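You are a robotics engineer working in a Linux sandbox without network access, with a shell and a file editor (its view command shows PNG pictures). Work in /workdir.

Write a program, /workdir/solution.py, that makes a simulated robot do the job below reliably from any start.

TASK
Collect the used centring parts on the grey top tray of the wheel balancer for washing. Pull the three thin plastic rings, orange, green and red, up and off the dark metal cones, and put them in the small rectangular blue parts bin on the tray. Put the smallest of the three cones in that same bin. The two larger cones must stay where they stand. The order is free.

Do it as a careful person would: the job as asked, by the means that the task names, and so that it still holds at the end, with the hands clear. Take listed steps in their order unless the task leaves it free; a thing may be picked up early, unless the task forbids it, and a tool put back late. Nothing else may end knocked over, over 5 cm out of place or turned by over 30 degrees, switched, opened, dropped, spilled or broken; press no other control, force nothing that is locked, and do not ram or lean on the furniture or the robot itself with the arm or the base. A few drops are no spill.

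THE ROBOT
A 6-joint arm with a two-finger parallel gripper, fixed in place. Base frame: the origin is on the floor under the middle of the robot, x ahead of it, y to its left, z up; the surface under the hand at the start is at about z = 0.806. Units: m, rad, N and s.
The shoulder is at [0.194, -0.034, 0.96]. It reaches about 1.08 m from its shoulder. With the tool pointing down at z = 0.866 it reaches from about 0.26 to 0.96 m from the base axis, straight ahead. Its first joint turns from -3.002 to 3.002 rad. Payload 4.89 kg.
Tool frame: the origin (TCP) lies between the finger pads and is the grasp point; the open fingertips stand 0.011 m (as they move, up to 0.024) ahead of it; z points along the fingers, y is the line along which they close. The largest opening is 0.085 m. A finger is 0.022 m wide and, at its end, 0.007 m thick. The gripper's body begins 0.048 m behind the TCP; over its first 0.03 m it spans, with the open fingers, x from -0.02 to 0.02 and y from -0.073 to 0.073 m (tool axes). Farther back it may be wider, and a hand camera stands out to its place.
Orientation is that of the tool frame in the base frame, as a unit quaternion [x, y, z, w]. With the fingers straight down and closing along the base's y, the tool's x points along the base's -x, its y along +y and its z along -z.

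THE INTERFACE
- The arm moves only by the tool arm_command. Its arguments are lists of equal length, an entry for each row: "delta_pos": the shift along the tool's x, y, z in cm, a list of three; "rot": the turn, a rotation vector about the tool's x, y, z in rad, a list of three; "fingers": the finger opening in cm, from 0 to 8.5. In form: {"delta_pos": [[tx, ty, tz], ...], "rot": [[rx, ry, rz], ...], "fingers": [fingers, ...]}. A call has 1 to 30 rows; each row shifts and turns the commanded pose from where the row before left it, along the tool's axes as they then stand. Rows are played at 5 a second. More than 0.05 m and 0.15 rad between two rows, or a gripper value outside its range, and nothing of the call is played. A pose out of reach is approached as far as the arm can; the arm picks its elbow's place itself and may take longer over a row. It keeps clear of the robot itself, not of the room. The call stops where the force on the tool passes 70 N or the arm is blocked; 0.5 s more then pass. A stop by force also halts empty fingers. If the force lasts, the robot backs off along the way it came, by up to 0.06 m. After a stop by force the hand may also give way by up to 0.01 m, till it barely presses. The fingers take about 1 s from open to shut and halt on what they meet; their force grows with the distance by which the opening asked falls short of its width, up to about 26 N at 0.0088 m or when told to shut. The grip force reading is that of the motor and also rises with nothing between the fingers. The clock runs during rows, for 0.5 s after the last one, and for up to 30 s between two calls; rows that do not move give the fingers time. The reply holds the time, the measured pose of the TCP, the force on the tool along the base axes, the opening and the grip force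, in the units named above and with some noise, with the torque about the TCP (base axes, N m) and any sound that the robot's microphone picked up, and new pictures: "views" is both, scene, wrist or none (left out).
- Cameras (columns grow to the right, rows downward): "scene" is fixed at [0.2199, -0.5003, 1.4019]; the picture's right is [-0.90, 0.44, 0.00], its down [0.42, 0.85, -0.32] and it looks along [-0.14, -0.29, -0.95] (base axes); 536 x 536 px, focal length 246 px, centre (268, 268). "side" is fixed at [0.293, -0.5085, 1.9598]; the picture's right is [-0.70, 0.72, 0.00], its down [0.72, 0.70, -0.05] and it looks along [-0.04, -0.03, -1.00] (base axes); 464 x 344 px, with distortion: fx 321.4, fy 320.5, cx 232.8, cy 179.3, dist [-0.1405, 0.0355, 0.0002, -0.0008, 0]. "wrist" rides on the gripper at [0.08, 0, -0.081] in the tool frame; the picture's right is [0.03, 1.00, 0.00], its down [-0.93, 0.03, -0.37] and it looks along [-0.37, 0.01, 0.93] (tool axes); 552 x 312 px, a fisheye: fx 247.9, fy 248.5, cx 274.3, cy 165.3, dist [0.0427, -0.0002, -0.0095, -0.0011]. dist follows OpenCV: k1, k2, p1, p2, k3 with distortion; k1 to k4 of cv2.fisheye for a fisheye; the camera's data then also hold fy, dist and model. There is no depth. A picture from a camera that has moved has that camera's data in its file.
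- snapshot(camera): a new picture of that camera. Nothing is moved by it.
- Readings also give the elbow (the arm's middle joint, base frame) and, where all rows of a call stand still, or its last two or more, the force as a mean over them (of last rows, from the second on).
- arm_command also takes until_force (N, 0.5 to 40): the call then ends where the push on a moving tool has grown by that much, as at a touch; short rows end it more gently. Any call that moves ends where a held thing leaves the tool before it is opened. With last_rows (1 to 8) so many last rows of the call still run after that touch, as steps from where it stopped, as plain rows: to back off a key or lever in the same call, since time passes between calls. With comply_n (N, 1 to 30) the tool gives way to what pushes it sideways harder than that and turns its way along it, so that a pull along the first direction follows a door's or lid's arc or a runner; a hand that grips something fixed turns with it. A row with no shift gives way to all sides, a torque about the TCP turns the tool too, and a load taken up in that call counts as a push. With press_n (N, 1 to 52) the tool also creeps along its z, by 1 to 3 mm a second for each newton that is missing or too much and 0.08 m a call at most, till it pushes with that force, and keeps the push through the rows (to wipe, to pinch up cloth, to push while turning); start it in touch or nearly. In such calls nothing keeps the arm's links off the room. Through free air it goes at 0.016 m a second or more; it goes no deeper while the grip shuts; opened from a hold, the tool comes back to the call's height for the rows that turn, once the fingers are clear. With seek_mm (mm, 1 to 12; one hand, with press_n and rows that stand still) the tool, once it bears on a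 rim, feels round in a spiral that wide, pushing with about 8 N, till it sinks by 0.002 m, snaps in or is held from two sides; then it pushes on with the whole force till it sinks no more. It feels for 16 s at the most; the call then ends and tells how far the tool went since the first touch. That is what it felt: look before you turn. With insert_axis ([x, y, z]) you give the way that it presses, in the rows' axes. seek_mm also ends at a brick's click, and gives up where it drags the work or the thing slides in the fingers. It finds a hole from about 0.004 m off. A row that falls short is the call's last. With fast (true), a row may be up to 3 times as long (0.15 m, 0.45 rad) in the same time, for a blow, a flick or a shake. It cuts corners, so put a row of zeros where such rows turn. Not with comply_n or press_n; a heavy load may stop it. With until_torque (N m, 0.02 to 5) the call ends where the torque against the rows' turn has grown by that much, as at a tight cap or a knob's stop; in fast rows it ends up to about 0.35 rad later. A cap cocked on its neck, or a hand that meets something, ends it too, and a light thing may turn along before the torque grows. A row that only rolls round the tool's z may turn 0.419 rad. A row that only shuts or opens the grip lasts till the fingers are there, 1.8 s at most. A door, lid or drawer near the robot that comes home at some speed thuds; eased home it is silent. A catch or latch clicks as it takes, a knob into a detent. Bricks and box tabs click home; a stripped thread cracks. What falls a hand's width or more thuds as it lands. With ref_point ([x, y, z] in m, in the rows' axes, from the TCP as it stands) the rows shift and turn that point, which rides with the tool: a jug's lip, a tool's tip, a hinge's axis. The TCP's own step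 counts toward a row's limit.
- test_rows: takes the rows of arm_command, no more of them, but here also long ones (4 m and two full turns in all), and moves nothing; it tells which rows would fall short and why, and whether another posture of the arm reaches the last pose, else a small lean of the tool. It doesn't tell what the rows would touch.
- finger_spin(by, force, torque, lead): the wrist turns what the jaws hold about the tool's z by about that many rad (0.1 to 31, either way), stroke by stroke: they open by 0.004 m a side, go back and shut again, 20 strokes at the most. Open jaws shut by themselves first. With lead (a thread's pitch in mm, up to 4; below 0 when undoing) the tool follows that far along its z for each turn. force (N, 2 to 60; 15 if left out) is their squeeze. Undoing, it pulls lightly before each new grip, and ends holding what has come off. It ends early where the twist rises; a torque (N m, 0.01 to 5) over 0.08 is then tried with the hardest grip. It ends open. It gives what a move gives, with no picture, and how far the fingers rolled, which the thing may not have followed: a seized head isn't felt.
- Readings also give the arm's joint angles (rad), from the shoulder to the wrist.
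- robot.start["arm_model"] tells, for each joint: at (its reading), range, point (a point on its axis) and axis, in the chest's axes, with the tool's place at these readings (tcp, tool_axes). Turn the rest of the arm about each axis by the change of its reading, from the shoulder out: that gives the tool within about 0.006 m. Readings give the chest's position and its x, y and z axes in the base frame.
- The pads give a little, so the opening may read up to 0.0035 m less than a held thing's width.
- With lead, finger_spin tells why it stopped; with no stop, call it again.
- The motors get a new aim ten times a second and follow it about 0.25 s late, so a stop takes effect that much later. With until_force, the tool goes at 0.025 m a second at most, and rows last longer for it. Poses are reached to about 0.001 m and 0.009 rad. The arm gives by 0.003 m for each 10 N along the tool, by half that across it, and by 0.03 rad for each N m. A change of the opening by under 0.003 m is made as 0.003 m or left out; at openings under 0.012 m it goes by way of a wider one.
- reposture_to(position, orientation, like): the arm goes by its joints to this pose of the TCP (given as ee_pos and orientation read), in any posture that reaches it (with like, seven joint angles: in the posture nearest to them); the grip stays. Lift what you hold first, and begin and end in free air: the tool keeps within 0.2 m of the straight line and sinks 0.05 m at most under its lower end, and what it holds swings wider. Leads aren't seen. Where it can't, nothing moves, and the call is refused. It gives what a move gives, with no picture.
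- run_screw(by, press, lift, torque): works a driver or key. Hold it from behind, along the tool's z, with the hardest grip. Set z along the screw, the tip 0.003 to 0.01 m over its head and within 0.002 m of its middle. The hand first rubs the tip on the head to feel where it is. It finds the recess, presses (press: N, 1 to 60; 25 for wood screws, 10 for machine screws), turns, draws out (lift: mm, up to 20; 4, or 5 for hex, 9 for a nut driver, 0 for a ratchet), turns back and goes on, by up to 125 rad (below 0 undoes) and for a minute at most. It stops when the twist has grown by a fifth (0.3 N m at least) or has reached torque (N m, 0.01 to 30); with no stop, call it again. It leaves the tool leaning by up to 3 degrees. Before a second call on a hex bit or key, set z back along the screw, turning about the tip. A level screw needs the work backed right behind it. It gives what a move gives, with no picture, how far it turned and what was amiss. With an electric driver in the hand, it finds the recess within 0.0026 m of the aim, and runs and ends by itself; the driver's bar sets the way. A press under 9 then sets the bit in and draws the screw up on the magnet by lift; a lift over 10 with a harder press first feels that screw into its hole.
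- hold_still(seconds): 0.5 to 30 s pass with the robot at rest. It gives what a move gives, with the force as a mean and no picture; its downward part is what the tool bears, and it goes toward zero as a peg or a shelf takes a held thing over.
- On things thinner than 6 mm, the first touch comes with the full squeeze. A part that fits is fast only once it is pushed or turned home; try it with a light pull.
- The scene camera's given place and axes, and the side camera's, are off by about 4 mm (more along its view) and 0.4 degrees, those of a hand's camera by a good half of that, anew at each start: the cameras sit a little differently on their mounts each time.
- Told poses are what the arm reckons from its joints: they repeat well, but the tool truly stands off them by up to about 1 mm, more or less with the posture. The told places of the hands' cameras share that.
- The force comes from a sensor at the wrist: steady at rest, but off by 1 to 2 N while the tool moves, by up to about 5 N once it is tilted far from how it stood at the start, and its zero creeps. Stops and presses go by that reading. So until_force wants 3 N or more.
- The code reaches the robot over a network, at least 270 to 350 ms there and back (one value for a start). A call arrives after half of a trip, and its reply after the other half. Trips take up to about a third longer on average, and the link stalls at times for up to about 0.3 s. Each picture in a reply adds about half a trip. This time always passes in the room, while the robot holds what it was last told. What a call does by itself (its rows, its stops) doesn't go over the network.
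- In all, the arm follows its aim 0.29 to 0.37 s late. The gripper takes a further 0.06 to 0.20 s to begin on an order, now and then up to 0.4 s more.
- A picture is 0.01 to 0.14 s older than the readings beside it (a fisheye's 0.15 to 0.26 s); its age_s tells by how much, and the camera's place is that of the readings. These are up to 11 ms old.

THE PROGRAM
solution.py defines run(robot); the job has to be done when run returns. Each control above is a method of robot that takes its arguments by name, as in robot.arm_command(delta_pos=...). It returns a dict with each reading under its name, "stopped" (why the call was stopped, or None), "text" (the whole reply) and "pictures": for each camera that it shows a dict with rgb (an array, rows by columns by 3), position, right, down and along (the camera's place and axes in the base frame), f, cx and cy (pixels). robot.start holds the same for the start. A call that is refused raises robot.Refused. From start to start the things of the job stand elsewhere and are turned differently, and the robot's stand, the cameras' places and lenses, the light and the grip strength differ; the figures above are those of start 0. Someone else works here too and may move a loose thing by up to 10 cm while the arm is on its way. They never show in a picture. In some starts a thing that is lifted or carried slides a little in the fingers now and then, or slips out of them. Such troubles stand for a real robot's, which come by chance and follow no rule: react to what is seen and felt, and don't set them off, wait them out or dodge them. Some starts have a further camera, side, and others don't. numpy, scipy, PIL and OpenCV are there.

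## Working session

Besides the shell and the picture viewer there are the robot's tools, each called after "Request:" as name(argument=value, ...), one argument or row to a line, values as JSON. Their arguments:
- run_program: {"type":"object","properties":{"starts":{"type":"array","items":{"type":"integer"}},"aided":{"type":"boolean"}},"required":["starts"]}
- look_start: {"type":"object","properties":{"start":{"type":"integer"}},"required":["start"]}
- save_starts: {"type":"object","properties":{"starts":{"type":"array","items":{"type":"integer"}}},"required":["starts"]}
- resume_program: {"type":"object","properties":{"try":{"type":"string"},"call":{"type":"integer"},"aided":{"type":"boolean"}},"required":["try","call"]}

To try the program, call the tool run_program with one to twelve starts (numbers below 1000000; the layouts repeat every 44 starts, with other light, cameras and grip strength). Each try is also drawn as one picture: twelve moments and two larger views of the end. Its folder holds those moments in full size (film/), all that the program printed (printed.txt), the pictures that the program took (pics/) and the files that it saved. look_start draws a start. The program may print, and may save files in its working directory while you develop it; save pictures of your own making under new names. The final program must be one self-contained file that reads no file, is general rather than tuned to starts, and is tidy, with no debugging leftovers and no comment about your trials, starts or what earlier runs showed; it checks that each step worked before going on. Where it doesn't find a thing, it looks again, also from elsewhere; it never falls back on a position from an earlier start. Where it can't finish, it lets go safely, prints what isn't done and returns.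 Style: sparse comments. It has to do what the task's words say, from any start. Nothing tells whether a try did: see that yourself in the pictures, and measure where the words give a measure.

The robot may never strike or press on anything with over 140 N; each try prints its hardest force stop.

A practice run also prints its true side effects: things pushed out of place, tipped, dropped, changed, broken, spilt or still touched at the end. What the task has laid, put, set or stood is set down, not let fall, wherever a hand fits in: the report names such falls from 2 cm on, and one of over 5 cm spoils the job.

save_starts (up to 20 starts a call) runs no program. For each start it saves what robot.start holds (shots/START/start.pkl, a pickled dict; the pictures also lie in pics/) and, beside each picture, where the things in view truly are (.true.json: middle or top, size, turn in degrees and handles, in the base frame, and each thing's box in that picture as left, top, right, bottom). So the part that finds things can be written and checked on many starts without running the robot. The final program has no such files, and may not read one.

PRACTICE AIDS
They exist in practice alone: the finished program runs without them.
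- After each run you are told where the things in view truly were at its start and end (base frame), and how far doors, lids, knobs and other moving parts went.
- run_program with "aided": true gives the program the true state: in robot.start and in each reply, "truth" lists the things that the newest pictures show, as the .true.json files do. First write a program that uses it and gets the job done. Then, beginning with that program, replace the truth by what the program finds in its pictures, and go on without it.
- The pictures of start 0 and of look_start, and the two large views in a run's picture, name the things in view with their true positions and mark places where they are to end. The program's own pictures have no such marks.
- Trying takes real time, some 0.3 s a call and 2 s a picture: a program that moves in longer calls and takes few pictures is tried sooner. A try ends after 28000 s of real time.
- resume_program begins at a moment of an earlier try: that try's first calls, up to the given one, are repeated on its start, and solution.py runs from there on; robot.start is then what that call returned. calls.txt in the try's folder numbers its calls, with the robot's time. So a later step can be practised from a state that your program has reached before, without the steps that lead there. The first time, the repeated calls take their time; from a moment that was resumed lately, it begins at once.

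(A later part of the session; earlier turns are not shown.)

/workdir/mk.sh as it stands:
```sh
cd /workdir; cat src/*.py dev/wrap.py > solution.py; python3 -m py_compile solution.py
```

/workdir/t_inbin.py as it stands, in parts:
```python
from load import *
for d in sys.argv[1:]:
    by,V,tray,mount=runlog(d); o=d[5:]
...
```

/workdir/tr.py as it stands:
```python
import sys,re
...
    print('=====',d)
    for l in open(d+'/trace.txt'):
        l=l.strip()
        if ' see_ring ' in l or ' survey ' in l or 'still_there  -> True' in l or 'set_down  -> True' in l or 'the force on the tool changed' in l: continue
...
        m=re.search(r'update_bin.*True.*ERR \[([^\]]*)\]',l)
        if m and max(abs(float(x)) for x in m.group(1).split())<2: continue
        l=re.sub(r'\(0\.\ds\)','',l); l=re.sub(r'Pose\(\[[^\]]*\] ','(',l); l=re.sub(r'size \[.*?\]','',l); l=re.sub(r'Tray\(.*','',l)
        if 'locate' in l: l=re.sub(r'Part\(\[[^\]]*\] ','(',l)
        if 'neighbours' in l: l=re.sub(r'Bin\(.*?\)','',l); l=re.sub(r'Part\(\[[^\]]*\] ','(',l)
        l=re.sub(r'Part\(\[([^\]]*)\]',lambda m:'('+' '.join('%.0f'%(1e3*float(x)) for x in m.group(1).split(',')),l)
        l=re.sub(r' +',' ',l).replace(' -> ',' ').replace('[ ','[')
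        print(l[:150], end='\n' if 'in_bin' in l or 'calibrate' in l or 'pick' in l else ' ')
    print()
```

```bash
cd /workdir && sed -i "s/if ' grip ' in l: continue/if ' grip ' in l or (' neighbours ' in l and '-n' not in sys.argv) or 'feel  -> True' in l: continue/; s/^for d in sys.argv\[1:\]:/for d in [a for a in sys.argv[1:] if a[0]!='-']:/" tr.py && python3 tr.py runs/016_* | cut -c1-500 | grep -v calibrate
```

```text
===== runs/016_start10
#10 locate [small cone] [(t0 r38.6) [V9 V10]] ERR [0.5 0.5 -1. ] tilt 0  #10 grasp Grasp((l8) o40 held (0 26 18 t180 r38.6) c0.07)  #16 pick True w 0.0179 F [-0.02 0.52 -6.15] 
DROPPED 0 #20 in_bin [small cone] False None 
#22 locate [small cone] [(t112 r39.5) [V21 V22]] ERR [-0.3 1. 0.3] tilt 111 (4.8s) #22 grasp Grasp((l39) o65 held (-0 -27 18 t20 r39.5) c2.06)  #28 pick True w 0.0239 F [-2.02 -0.24 -6.87] 
DROPPED 1 #32 in_bin [small cone] False None 
#34 locate [small cone] [(t0 r38.9) [V33 V34]] ERR [-0.1 0.3 -0.8] tilt 0 (4.5s) #34 grasp Grasp((l0) o40 held (0 -26 18 t180 r38.9) c0.00)  #40 pick True w 0.0179 F [-0.25 -0.31 -6.57] 
DROPPED 2 #46 locate [small cone] [(t111 r39.5) [V45 V46]] ERR [-0.4 1.1 -0.3] tilt 111 (8.1s) #46 grasp Grasp((l54) o40 held (0 -27 22 t0 r39.5) c1.97)  #52 pick True w 0.0244 F [-2.02 0.47 -5.99] 
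DROPPED 3 #56 update_bin [[V56]] True Bin([0.056 -0.744 0.806] y-2 s0.988) ERR [2.2 -0.8] 1.4  #56 in_bin [small cone] False None 
#58 locate [small cone] [(t1 r39.5) [V57 V58]] ERR [-0.3 -0. 0.3] tilt 0 (5.5s) #58 grasp Grasp((l1) o40 held (0 -26 18 t180 r39.5) c0.00)  #64 pick True w 0.0189 F [0.02 0.47 -5.98] 
#64 release Release((l0) fall 0)  #65 view_with_load V65 (0 -26 18 t180 r39.5) w 0.0189 ERR [-0.5 1.7 -0.2] tilt 0  #65 release Release((l0) fall 0)  #67 feel False off [-0.1 -0. 6.6]  #69 set_down None  #70 in_bin [small cone] True (-5 -2 25 t0 r39.5)ERR [-4.9 0.7 -0.5] tilt 0 

===== runs/016_start17
#19 locate [small cone] [None []] (6.2s) #21 in_bin [small cone] False None 
#33 locate [small cone] [(t0 r38.6) [V32 V33]] ERR [-0.5 -0.9 0.3] tilt 0 (4.7s) #33 grasp Grasp((l0) o40 held (0 26 18 t180 r38.6) c0.00)  #39 pick True w 0.0186 F [-0.21 -0.07 -6.73] 
DROPPED 0 #46 locate [small cone] [(t0 r39.0) [V45 V46]] ERR [0.1 -1.1 0.5] tilt 0 (13.6s) #46 grasp Grasp((l0) o40 held (0 26 18 t180 r39.0) c0.00)  #51 STOP stopped in row 8: the held thing left the tool; the commanded pose is now the measured one [0.1093, -0.5651, 0.8819] [-0.9, 0.0, 0.3] #54 pick False w 0.0399 F [-0.8 0.2 -0.6] 
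#56 locate [small cone] [(t0 r39.1) [V55 V56]] ERR [0. -0.4 0.6] tilt 0 (5.0s) #56 grasp Grasp((l0) o40 held (-0 -26 18 t180 r39.1) c0.03)  #62 pick True w 0.0186 F [-0.53 0.27 -6.37] 
DROPPED 1 #66 in_bin [small cone] False None 
#68 locate [small cone] [(t111 r39.1) [V67 V68]] ERR [-1.2 0.1 1. ] tilt 111 (4.7s) #68 grasp Grasp((l26) o65 held (0 -0 36 t90 r39.1) c3.64)  #74 pick True w 0.0437 F [-1.33 1.15 -5.12] 
DROPPED 2 #82 locate [small cone] [(t112 r39.1) [V81 V82]] ERR [-1. -0.2 1.6] tilt 111 (16.9s) #82 grasp Grasp((l52) o40 held (-0 27 18 t0 r39.1) c0.99)  #88 pick True w 0.0224 F [-1.96 1.55 -3.63] 
DROPPED 3 #92 in_bin [small cone] False None 
#94 locate [small cone] [(t0 r39.0) [V93 V94]] ERR [-0.2 -0.5 0.5] tilt 0 (5.1s) #94 grasp Grasp((l0) o40 held (0 -26 18 t180 r39.0) c0.00)  #100 pick True w 0.0194 F [-0.64 0.41 -6.23] 
#100 release Release((l0) fall 0)  #101 view_with_load V101 (0 -26 18 t180 r39.0) w 0.0194 ERR [0.4 -0.7 -0.2] tilt 0  #101 release Release((l0) fall 0)  #103 feel False off [0.6 0.2 5.5]  #105 set_down None  #106 in_bin [small cone] True (-4 -1 25 t0 r39.1)ERR [2.8 -2. 0.6] tilt 0 

===== runs/016_start23
#10 locate [small cone] [(t0 r38.3) [V9 V10]] ERR [0.3 -0. -0.7] tilt 0  #10 grasp Grasp((l0) o40 held (0 -26 18 t180 r38.3) c0.00)  #16 pick True w 0.0184 F [0.1 -0.18 -6.13] 
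DROPPED 0 #22 locate [small cone] [(t144 r38.5) [V21 V22]] ERR [0.1 -0.4 -0.4] tilt 144 (7.1s) #22 update_bin [[V21 V22]] False Bin([0.157 -0.754 0.802] y-77 s0.963) ERR [-0.7 0.3] -0.3  #22 grasp Grasp((l29) o40 held (-0 -27 18 t0 r38.5) c0.23)  #28 pick True w 0.0232 F [0.79 0.73 -5.91] 
DROPPED 1 #32 in_bin [small cone] False None 
#40 locate [small cone] [(t113 r38.5) [V39 V40]] ERR [0.2 -0.1 -1.5] tilt 111 (30.0s) #40 grasp Grasp((l44) o65 held (0 27 18 t10 r38.5) c2.00)  #46 pick True w 0.0236 F [0.63 1.36 -5.71] 
DROPPED 2 #50 locate [small cone] [(t0 r38.5) [V49 V50]] ERR [-96.7 64.9 -95.6] tilt 134 (5.0s) #50 grasp Grasp((l0) o40 held (0 26 18 t180 r38.5) c0.00)  #56 pick True w 0.0192 F [0.11 -0.2 -6.01] 
DROPPED 3 #60 in_bin [small cone] False None 
#62 locate [small cone] [(t112 r38.5) [V61 V62]] ERR [-0.1 -0.6 0.2] tilt 111 (4.8s) #62 grasp Grasp((l22) o65 held (0 -0 35 t90 r38.5) c3.61)  #68 pick True w 0.0437 F [-0.12 -0.27 -5.73] 
#68 release Release((l18) fall 8)  #69 view_with_load V69 (0 -0 35 t90 r38.5) w 0.0437 ERR [0.9 -1.1 0.4] tilt 107  #69 release Release((l18) fall 8)  #71 feel False off [0.3 0.3 7.2]  #73 set_down None  #74 in_bin [small cone] True (1 -4 25 t0 r38.5)ERR [-2. -3. -7.6] tilt 111 
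```

```bash
cd /workdir && sh mk.sh && wc -l src/*.py solution.py && cat src/00_head.py src/10_things.py
```

```text
   143 src/00_head.py
   194 src/10_things.py
   551 src/20_vision.py
   114 src/30_arm.py
   204 src/40_plan.py
   449 src/50_job.py
  1746 solution.py
  3401 total
"""Puts the three hub rings and the smallest centring cone into the blue bin on the balancer's tray."""
from dataclasses import dataclass, replace
from functools import cached_property, lru_cache
from itertools import product

import cv2
import numpy as np
from scipy.optimize import least_squares, minimize
from scipy.spatial.transform import Rotation as Rot

UP = np.array([0.0, 0.0, 1.0])


# ---------------------------------------------------------------- geometry

def unit(v):
    v = np.asarray(v, float)
    return v / (np.linalg.norm(v, axis=-1, keepdims=True) + 1e-12)


def wrap(a):
    return (a + np.pi) % (2 * np.pi) - np.pi


def heading(a):
    return np.stack([np.cos(a), np.sin(a), np.zeros_like(a)], -1)


def turn(axis, angle):
    return Rot.from_rotvec(np.asarray(axis, float) * angle).as_matrix()


def angle_between(a, b):
    return np.arccos(np.clip(np.sum(unit(a) * unit(b), -1), -1, 1))


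def frame(z, x=None):
    """Axes with the given z, and x as near as possible to the given one."""
    z = unit(z)
    x = np.eye(3)[np.argmin(abs(z))] if x is None else np.asarray(x, float)
    x = unit(x - z * (x @ z))
    return np.column_stack([x, np.cross(z, x), z])


def circle(centre, axis, radius, n):
    return centre + radius * heading(np.arange(n) * 2 * np.pi / n) @ frame(axis).T


def lattice(*values):
    return np.stack(np.meshgrid(*values, indexing="ij"), -1).reshape(-1, len(values))


def dot(a, b):
    return np.sum(a * b, -1)


def excess(value, limit):
    return np.maximum(value - limit, 0)


def mm(length):
    return int(round(1000 * length))


def flat_distance(a, b):
    return np.linalg.norm((np.asarray(a) - b)[..., :2], axis=-1)


def box_distance(pts, low, high):
    d = np.maximum(np.subtract(low, pts), np.subtract(pts, high))
    return np.linalg.norm(np.maximum(d, 0), axis=-1) + np.minimum(d.max(-1), 0)


def polygon_distance(a, b, corners):
    """Signed distance of the points (a, b) from a convex polygon that is listed anticlockwise."""
    best, inside = np.inf, True
    for (a0, b0), (a1, b1) in zip(corners, corners[1:] + corners[:1]):
        da, db = a1 - a0, b1 - b0
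        t = np.clip(((a - a0) * da + (b - b0) * db) / (da * da + db * db), 0, 1)
        best = np.minimum(best, (a - a0 - t * da) ** 2 + (b - b0 - t * db) ** 2)
        inside = inside & (da * (b - b0) - db * (a - a0) > 0)
    return np.sqrt(best) * np.where(inside, -1, 1)


def climb(score, start, steps, evaluations=250):
    """Local maximum of score near start, and its value."""
    start, steps = np.asarray(start, float), np.asarray(steps, float)
    n = len(start)
    options = dict(initial_simplex=np.vstack([np.zeros(n), np.eye(n)]),
                   xatol=0.02, fatol=np.inf, maxfev=evaluations)
    best = minimize(lambda u: -score(start + u * steps), np.zeros(n), method="Nelder-Mead", options=options)
    return start + best.x * steps, -best.fun


def sample(image, px):
    """Values of an image at fractional pixels, zero outside it."""
    flat = px.reshape(-1, 2).astype(np.float32)
    padded = np.vstack([flat, np.zeros((-len(flat) % 256, 2), np.float32)]).reshape(-1, 256, 2)
    values = cv2.remap(image, padded, None, cv2.INTER_LINEAR)
    return values.reshape((-1,) + image.shape[2:])[:len(flat)].reshape(px.shape[:-1] + image.shape[2:])


@dataclass
class Pose:
    """One pose of the tool, or many along the leading axis."""
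    p: np.ndarray
    R: np.ndarray

    @classmethod
    def read(cls, reply):
        return cls(np.array(reply["ee_pos"], float), Rot.from_quat(reply["orientation"]).as_matrix())

    @classmethod
    def from_axes(cls, p, y, z):
        return cls(p, np.stack([np.cross(y, z), y, z], -1))

    def __getitem__(self, index):
        return Pose(self.p[index], self.R[index])

    @property
    def lean(self):
        return np.arccos(np.clip(-self.R[..., 2, 2], -1, 1))

    def world(self, pts):
        return pts @ np.swapaxes(self.R, -1, -2) + self.p[..., None, :]

    def shifted(self, by):
        return Pose(self.p + by, self.R)

    def backed(self, by):
        return self.shifted(-by * self.R[..., 2])

    def carry(self, part):
        return part.moved(self.p, self.R)

    def in_hand(self, part):
        return part.moved(-self.R.T @ self.p, self.R.T)

    def line_to(self, goal, step=0.04):
        """Evenly spaced poses, one for each row of a straight move."""
        spin = Rot.from_matrix(self.R.T @ goal.R).as_rotvec()
        n = int(max(np.linalg.norm(goal.p - self.p) / step, np.linalg.norm(spin) / 0.14)) + 1
        return [Pose(self.p + t * (goal.p - self.p), self.R @ turn(spin, t)) for t in np.arange(1, n + 1) / n]


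# ---------------------------------------------------------------- shapes

RING_RADII = {"orange ring": 0.0275, "green ring": 0.034, "red ring": 0.0365}
RING_WALL = 0.0055
CONE_RADII = {"small cone": (0.04, 0.025), "middle cone": (0.05, 0.03), "large cone": (0.06, 0.035)}
CONE_HEIGHT, CONE_BORE = 0.045, 0.02
USUAL_SCALE = 0.96
ROUGH_TRAY_HEIGHT = 0.81


@dataclass
class Placed:
    centre: np.ndarray
    yaw: float

    @cached_property
    def axes(self):
        return turn(UP, self.yaw)

    def world(self, pts):
        return np.asarray(pts, float) @ self.axes.T + self.centre

    def local(self, pts):
        return (pts - self.centre) @ self.axes


@dataclass
class Tray(Placed):
    """Its centre lies on the tray's floor; the lanes run along y, with the console at -y."""
    HALF = np.array([0.376, 0.398])
    WALL, RIM = 0.012, 0.04
    DIVIDERS, DIVIDER_HALF, DIVIDER_TOP = (-0.1444, 0.1064), 0.004, 0.035
    LANES = lattice([-0.32, -0.26, -0.2, -0.08, -0.02, 0.04, 0.17, 0.24, 0.31], np.linspace(-0.32, 0.33, 12), [0])
    OVERVIEW = lattice([-0.25, -0.02, 0.24], [0.2, -0.16], [0])
    SCREEN = lattice([-0.14, -0.09, 0.15, 0.2], [-0.43], [0.2, 0.25, 0.37, 0.4])
    CONTROLS = [((0.042, -0.39, 0.06), (0.152, -0.367, 0.1)), ((-0.1, -0.39, 0.03), (-0.036, -0.352, 0.09))]
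    FIXTURES = CONTROLS + [
        ((-0.15, -0.47, 0.0), (0.205, -0.389, 0.13)),      # console
        ((-0.18, -0.52, 0.13), (0.24, -0.42, 0.47)),       # monitor
        ((-0.9, -0.9, -0.1), (-0.27, -0.46, 0.1)),         # hinge of the hood
        ((-0.9, -0.9, 0.1), (-0.39, -0.46, 0.9)),          # hood
        ((-0.44, 0.315, -0.05), (-0.39, 0.365, 0.095))]    # distance arm

    def holds(self, pts, margin=0.0):
        return np.all(abs(self.local(pts)[..., :2]) < self.HALF - margin, -1)

    def wall_distance(self, pts):
        p = self.local(pts)
        across = abs(np.max(abs(p[..., :2]) - self.HALF, -1) - self.WALL / 2) - self.WALL / 2
        lane = np.minimum(*[abs(p[..., 0] - x) for x in self.DIVIDERS]) - self.DIVIDER_HALF
        gaps = [np.stack([across, p[..., 2] - self.RIM], -1), np.stack([lane, p[..., 2] - self.DIVIDER_TOP], -1)]
        return np.minimum(*[box_distance(g, -1, 0) for g in gaps])

    def fixture_distance(self, pts):
        p = self.local(pts)
        low, high = p.reshape(-1, 3).min(0) - 0.1, p.reshape(-1, 3).max(0) + 0.1
        near = [box_distance(p, *b) for b in self.FIXTURES if np.all(b[0] < high) and np.all(b[1] > low)]
        return np.min(near + [np.full(p.shape[:-1], 0.1)], 0)


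@dataclass
class Bin(Placed):
    """An open box; its centre lies on the tray, and its low end wall is at -y."""
    scale: float = USUAL_SCALE
    HALF = np.array([0.0523, 0.0802])
    HEIGHT, LOW_END, WALL, FLOOR = 0.0765, 0.039, 0.0032, 0.003
    extent = 0.1

    def faces(self):
        top = self.HEIGHT
        sides = [[(s, -1, 0), (s, 1, 0), (s, 1, top), (s, -1, top)] for s in (-1, 1)]
        ends = [[(-1, s, 0), (1, s, 0), (1, s, z), (-1, s, z)] for s, z in ((1, top), (-1, self.LOW_END))]
        floor = [[(-1, -1, 0), (1, -1, 0), (1, 1, 0), (-1, 1, 0)]]
        return self.world(self.scale * np.append(self.HALF, 1) * (sides + ends + floor))

    def holds(self, point):
        p = self.local(point) / self.scale
        return bool(np.all(abs(p[:2]) < self.HALF - 0.006) and p[2] < self.HEIGHT)

    def distance(self, pts):
        p = self.local(pts) / self.scale
        out = abs(p[..., :2]) - self.HALF
        through = abs(out + self.WALL / 2) - self.WALL / 2
        end_top = np.where(p[..., 1] > 0, self.HEIGHT, self.LOW_END)
        side = np.stack([through[..., 0], out[..., 1], p[..., 2] - self.HEIGHT], -1)
        end = np.stack([out[..., 0], through[..., 1], p[..., 2] - end_top], -1)
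        return self.scale * np.minimum(box_distance(side, -1, 0), box_distance(end, -1, 0))


@dataclass
class Part:
    """A ring or a cone: a bored body of revolution whose axis points from its wide end to its narrow end."""
    centre: np.ndarray
    axis: np.ndarray
    wide: float
    narrow: float
    bore: float
    height: float

    @classmethod
    def ring(cls, name, centre, axis, radius):
        outer = radius + RING_WALL / 2
        return cls(centre, unit(axis), outer, outer, outer - RING_WALL, 0.01 * radius / RING_RADII[name])

    @classmethod
    def cone(cls, name, foot, scale=USUAL_SCALE):
        wide, narrow, bore, height = scale * np.array(CONE_RADII[name] + (CONE_BORE, CONE_HEIGHT))
        return cls(foot + UP * height / 2, UP, wide, narrow, bore, height)

    @property
    def is_ring(self):
        return self.wide == self.narrow

    @property
    def radius(self):
        return (self.narrow + self.bore) / 2

    @property
    def extent(self):
        return np.hypot(self.wide, self.height / 2)

    @property
    def tilt(self):
        return np.arccos(np.clip(abs(self.axis[2]) if self.is_ring else self.axis[2], -1, 1))

    def end(self, sign):
        return self.centre + sign * self.axis * self.height / 2

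    @cached_property
    def rims(self):
        return np.vstack([circle(self.end(-1), self.axis, self.wide, 40), circle(self.end(1), self.axis, self.narrow, 40)])

    def moved(self, p, R):
        return replace(self, centre=p + R @ self.centre, axis=R @ self.axis)

    def distance(self, pts, solid=False):
        d = pts - self.centre
        z = d @ self.axis
        rho = np.sqrt(np.maximum(np.sum(d * d, -1) - z * z, 0))
        h, bore = self.height / 2, -self.wide if solid else self.bore
        return polygon_distance(rho, z, [(bore, -h), (self.wide, -h), (self.narrow, h), (bore, h)])


FINGER_HALF_WIDTH = 0.011
MAX_OPENING = 0.085


def tip_lead(opening):
    """How far the fingertips stand ahead of the TCP."""
    return np.sqrt(0.0575 ** 2 - (opening / 2 - 0.0057) ** 2) - 0.033


def pad_edges(opening):
    """Points along the edges of the finger pads that face the hand's camera, in the tool frame."""
    near, far, tip, root = 0.0107, -0.0093, -0.0019, -0.0369
    lines = [((x, y, tip - 0.004), (x, y, root + 0.004)) for x, y in ((near, 0.0018), (near, 0.0072), (far, -0.0003))]
    lines += [((near, 0.002, z), (near, 0.007, z)) for z in (tip, root)]
    lines += [((0.0067, -0.0003, tip), (-0.0067, -0.0003, tip))]
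    pts = np.array([np.linspace(a, b, 10) for a, b in lines]) + (0, opening / 2, tip_lead(opening))
    return np.vstack([pts, pts * (1, -1, 1)])


@lru_cache(maxsize=None)
def hand_links(opening_mm):
    """Points along the edges of each link of the fingers, in the tool frame."""
    y, tip = opening_mm / 2000, tip_lead(opening_mm / 1000)
    shut = 1 - opening_mm / 85
    knuckle = np.array([0.0306, -0.0835]) + 0.0317 * heading(0.8 * shut - 0.12)[:2]
    outlines = [
        (FINGER_HALF_WIDTH, 0.003, [(y, tip - 0.038), (y, tip), (y + 0.0075, tip), (y + 0.0075, tip - 0.038)]),
        (0.0065, 0.004, [(y + 0.0125, tip - 0.006), (y + 0.0125, tip - 0.038)]),
        (0.0135, 0.004, [(y + 0.003, tip - 0.039), (y + 0.0125, tip - 0.039), (y + 0.027, tip - 0.0445),
                         (y + 0.031, tip - 0.049), knuckle + (0.0055, 0.003), knuckle + (0.004, -0.006)]),
        (0.018, 0.005, [(y + 0.0135, tip - 0.05), (0.02, -0.08)])]
    links = []
    for (half, gap, corners), side in product(outlines, (-1, 1)):
        corners = np.array(corners)
        line = np.vstack([np.linspace(a, b, 2 + int(np.linalg.norm(b - a) / gap)) for a, b in zip(corners, corners[1:])])
        pts = [(x, side * a, b) for x in (-half, half) for a, b in line]
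        links.append(np.array(pts + [(x, side * a, b) for x in (-half / 2, 0, half / 2) for a, b in corners]))
    return links


@lru_cache(maxsize=None)
def hand_shape(opening_mm):
    """Points on the whole hand, in the tool frame, and the room that each wants around it."""
    palm = lattice([-0.015, 0.015], np.linspace(-0.02, 0.02, 5), [-0.049])
    camera = lattice([0.062, 0.074, 0.087, 0.1], [-0.014, 0, 0.014], [-0.08, -0.112])
    body = [circle(np.array([0, 0, z]), UP, 0.04, 16) for z in (-0.098, -0.13, -0.16)]
    groups = hand_links(opening_mm) + [palm, camera] + body
    room = [0] * 4 + [0.001] * 4 + [0.003] + [0.01] * 4
    return np.vstack(groups), np.repeat(room, [len(g) for g in groups])
```

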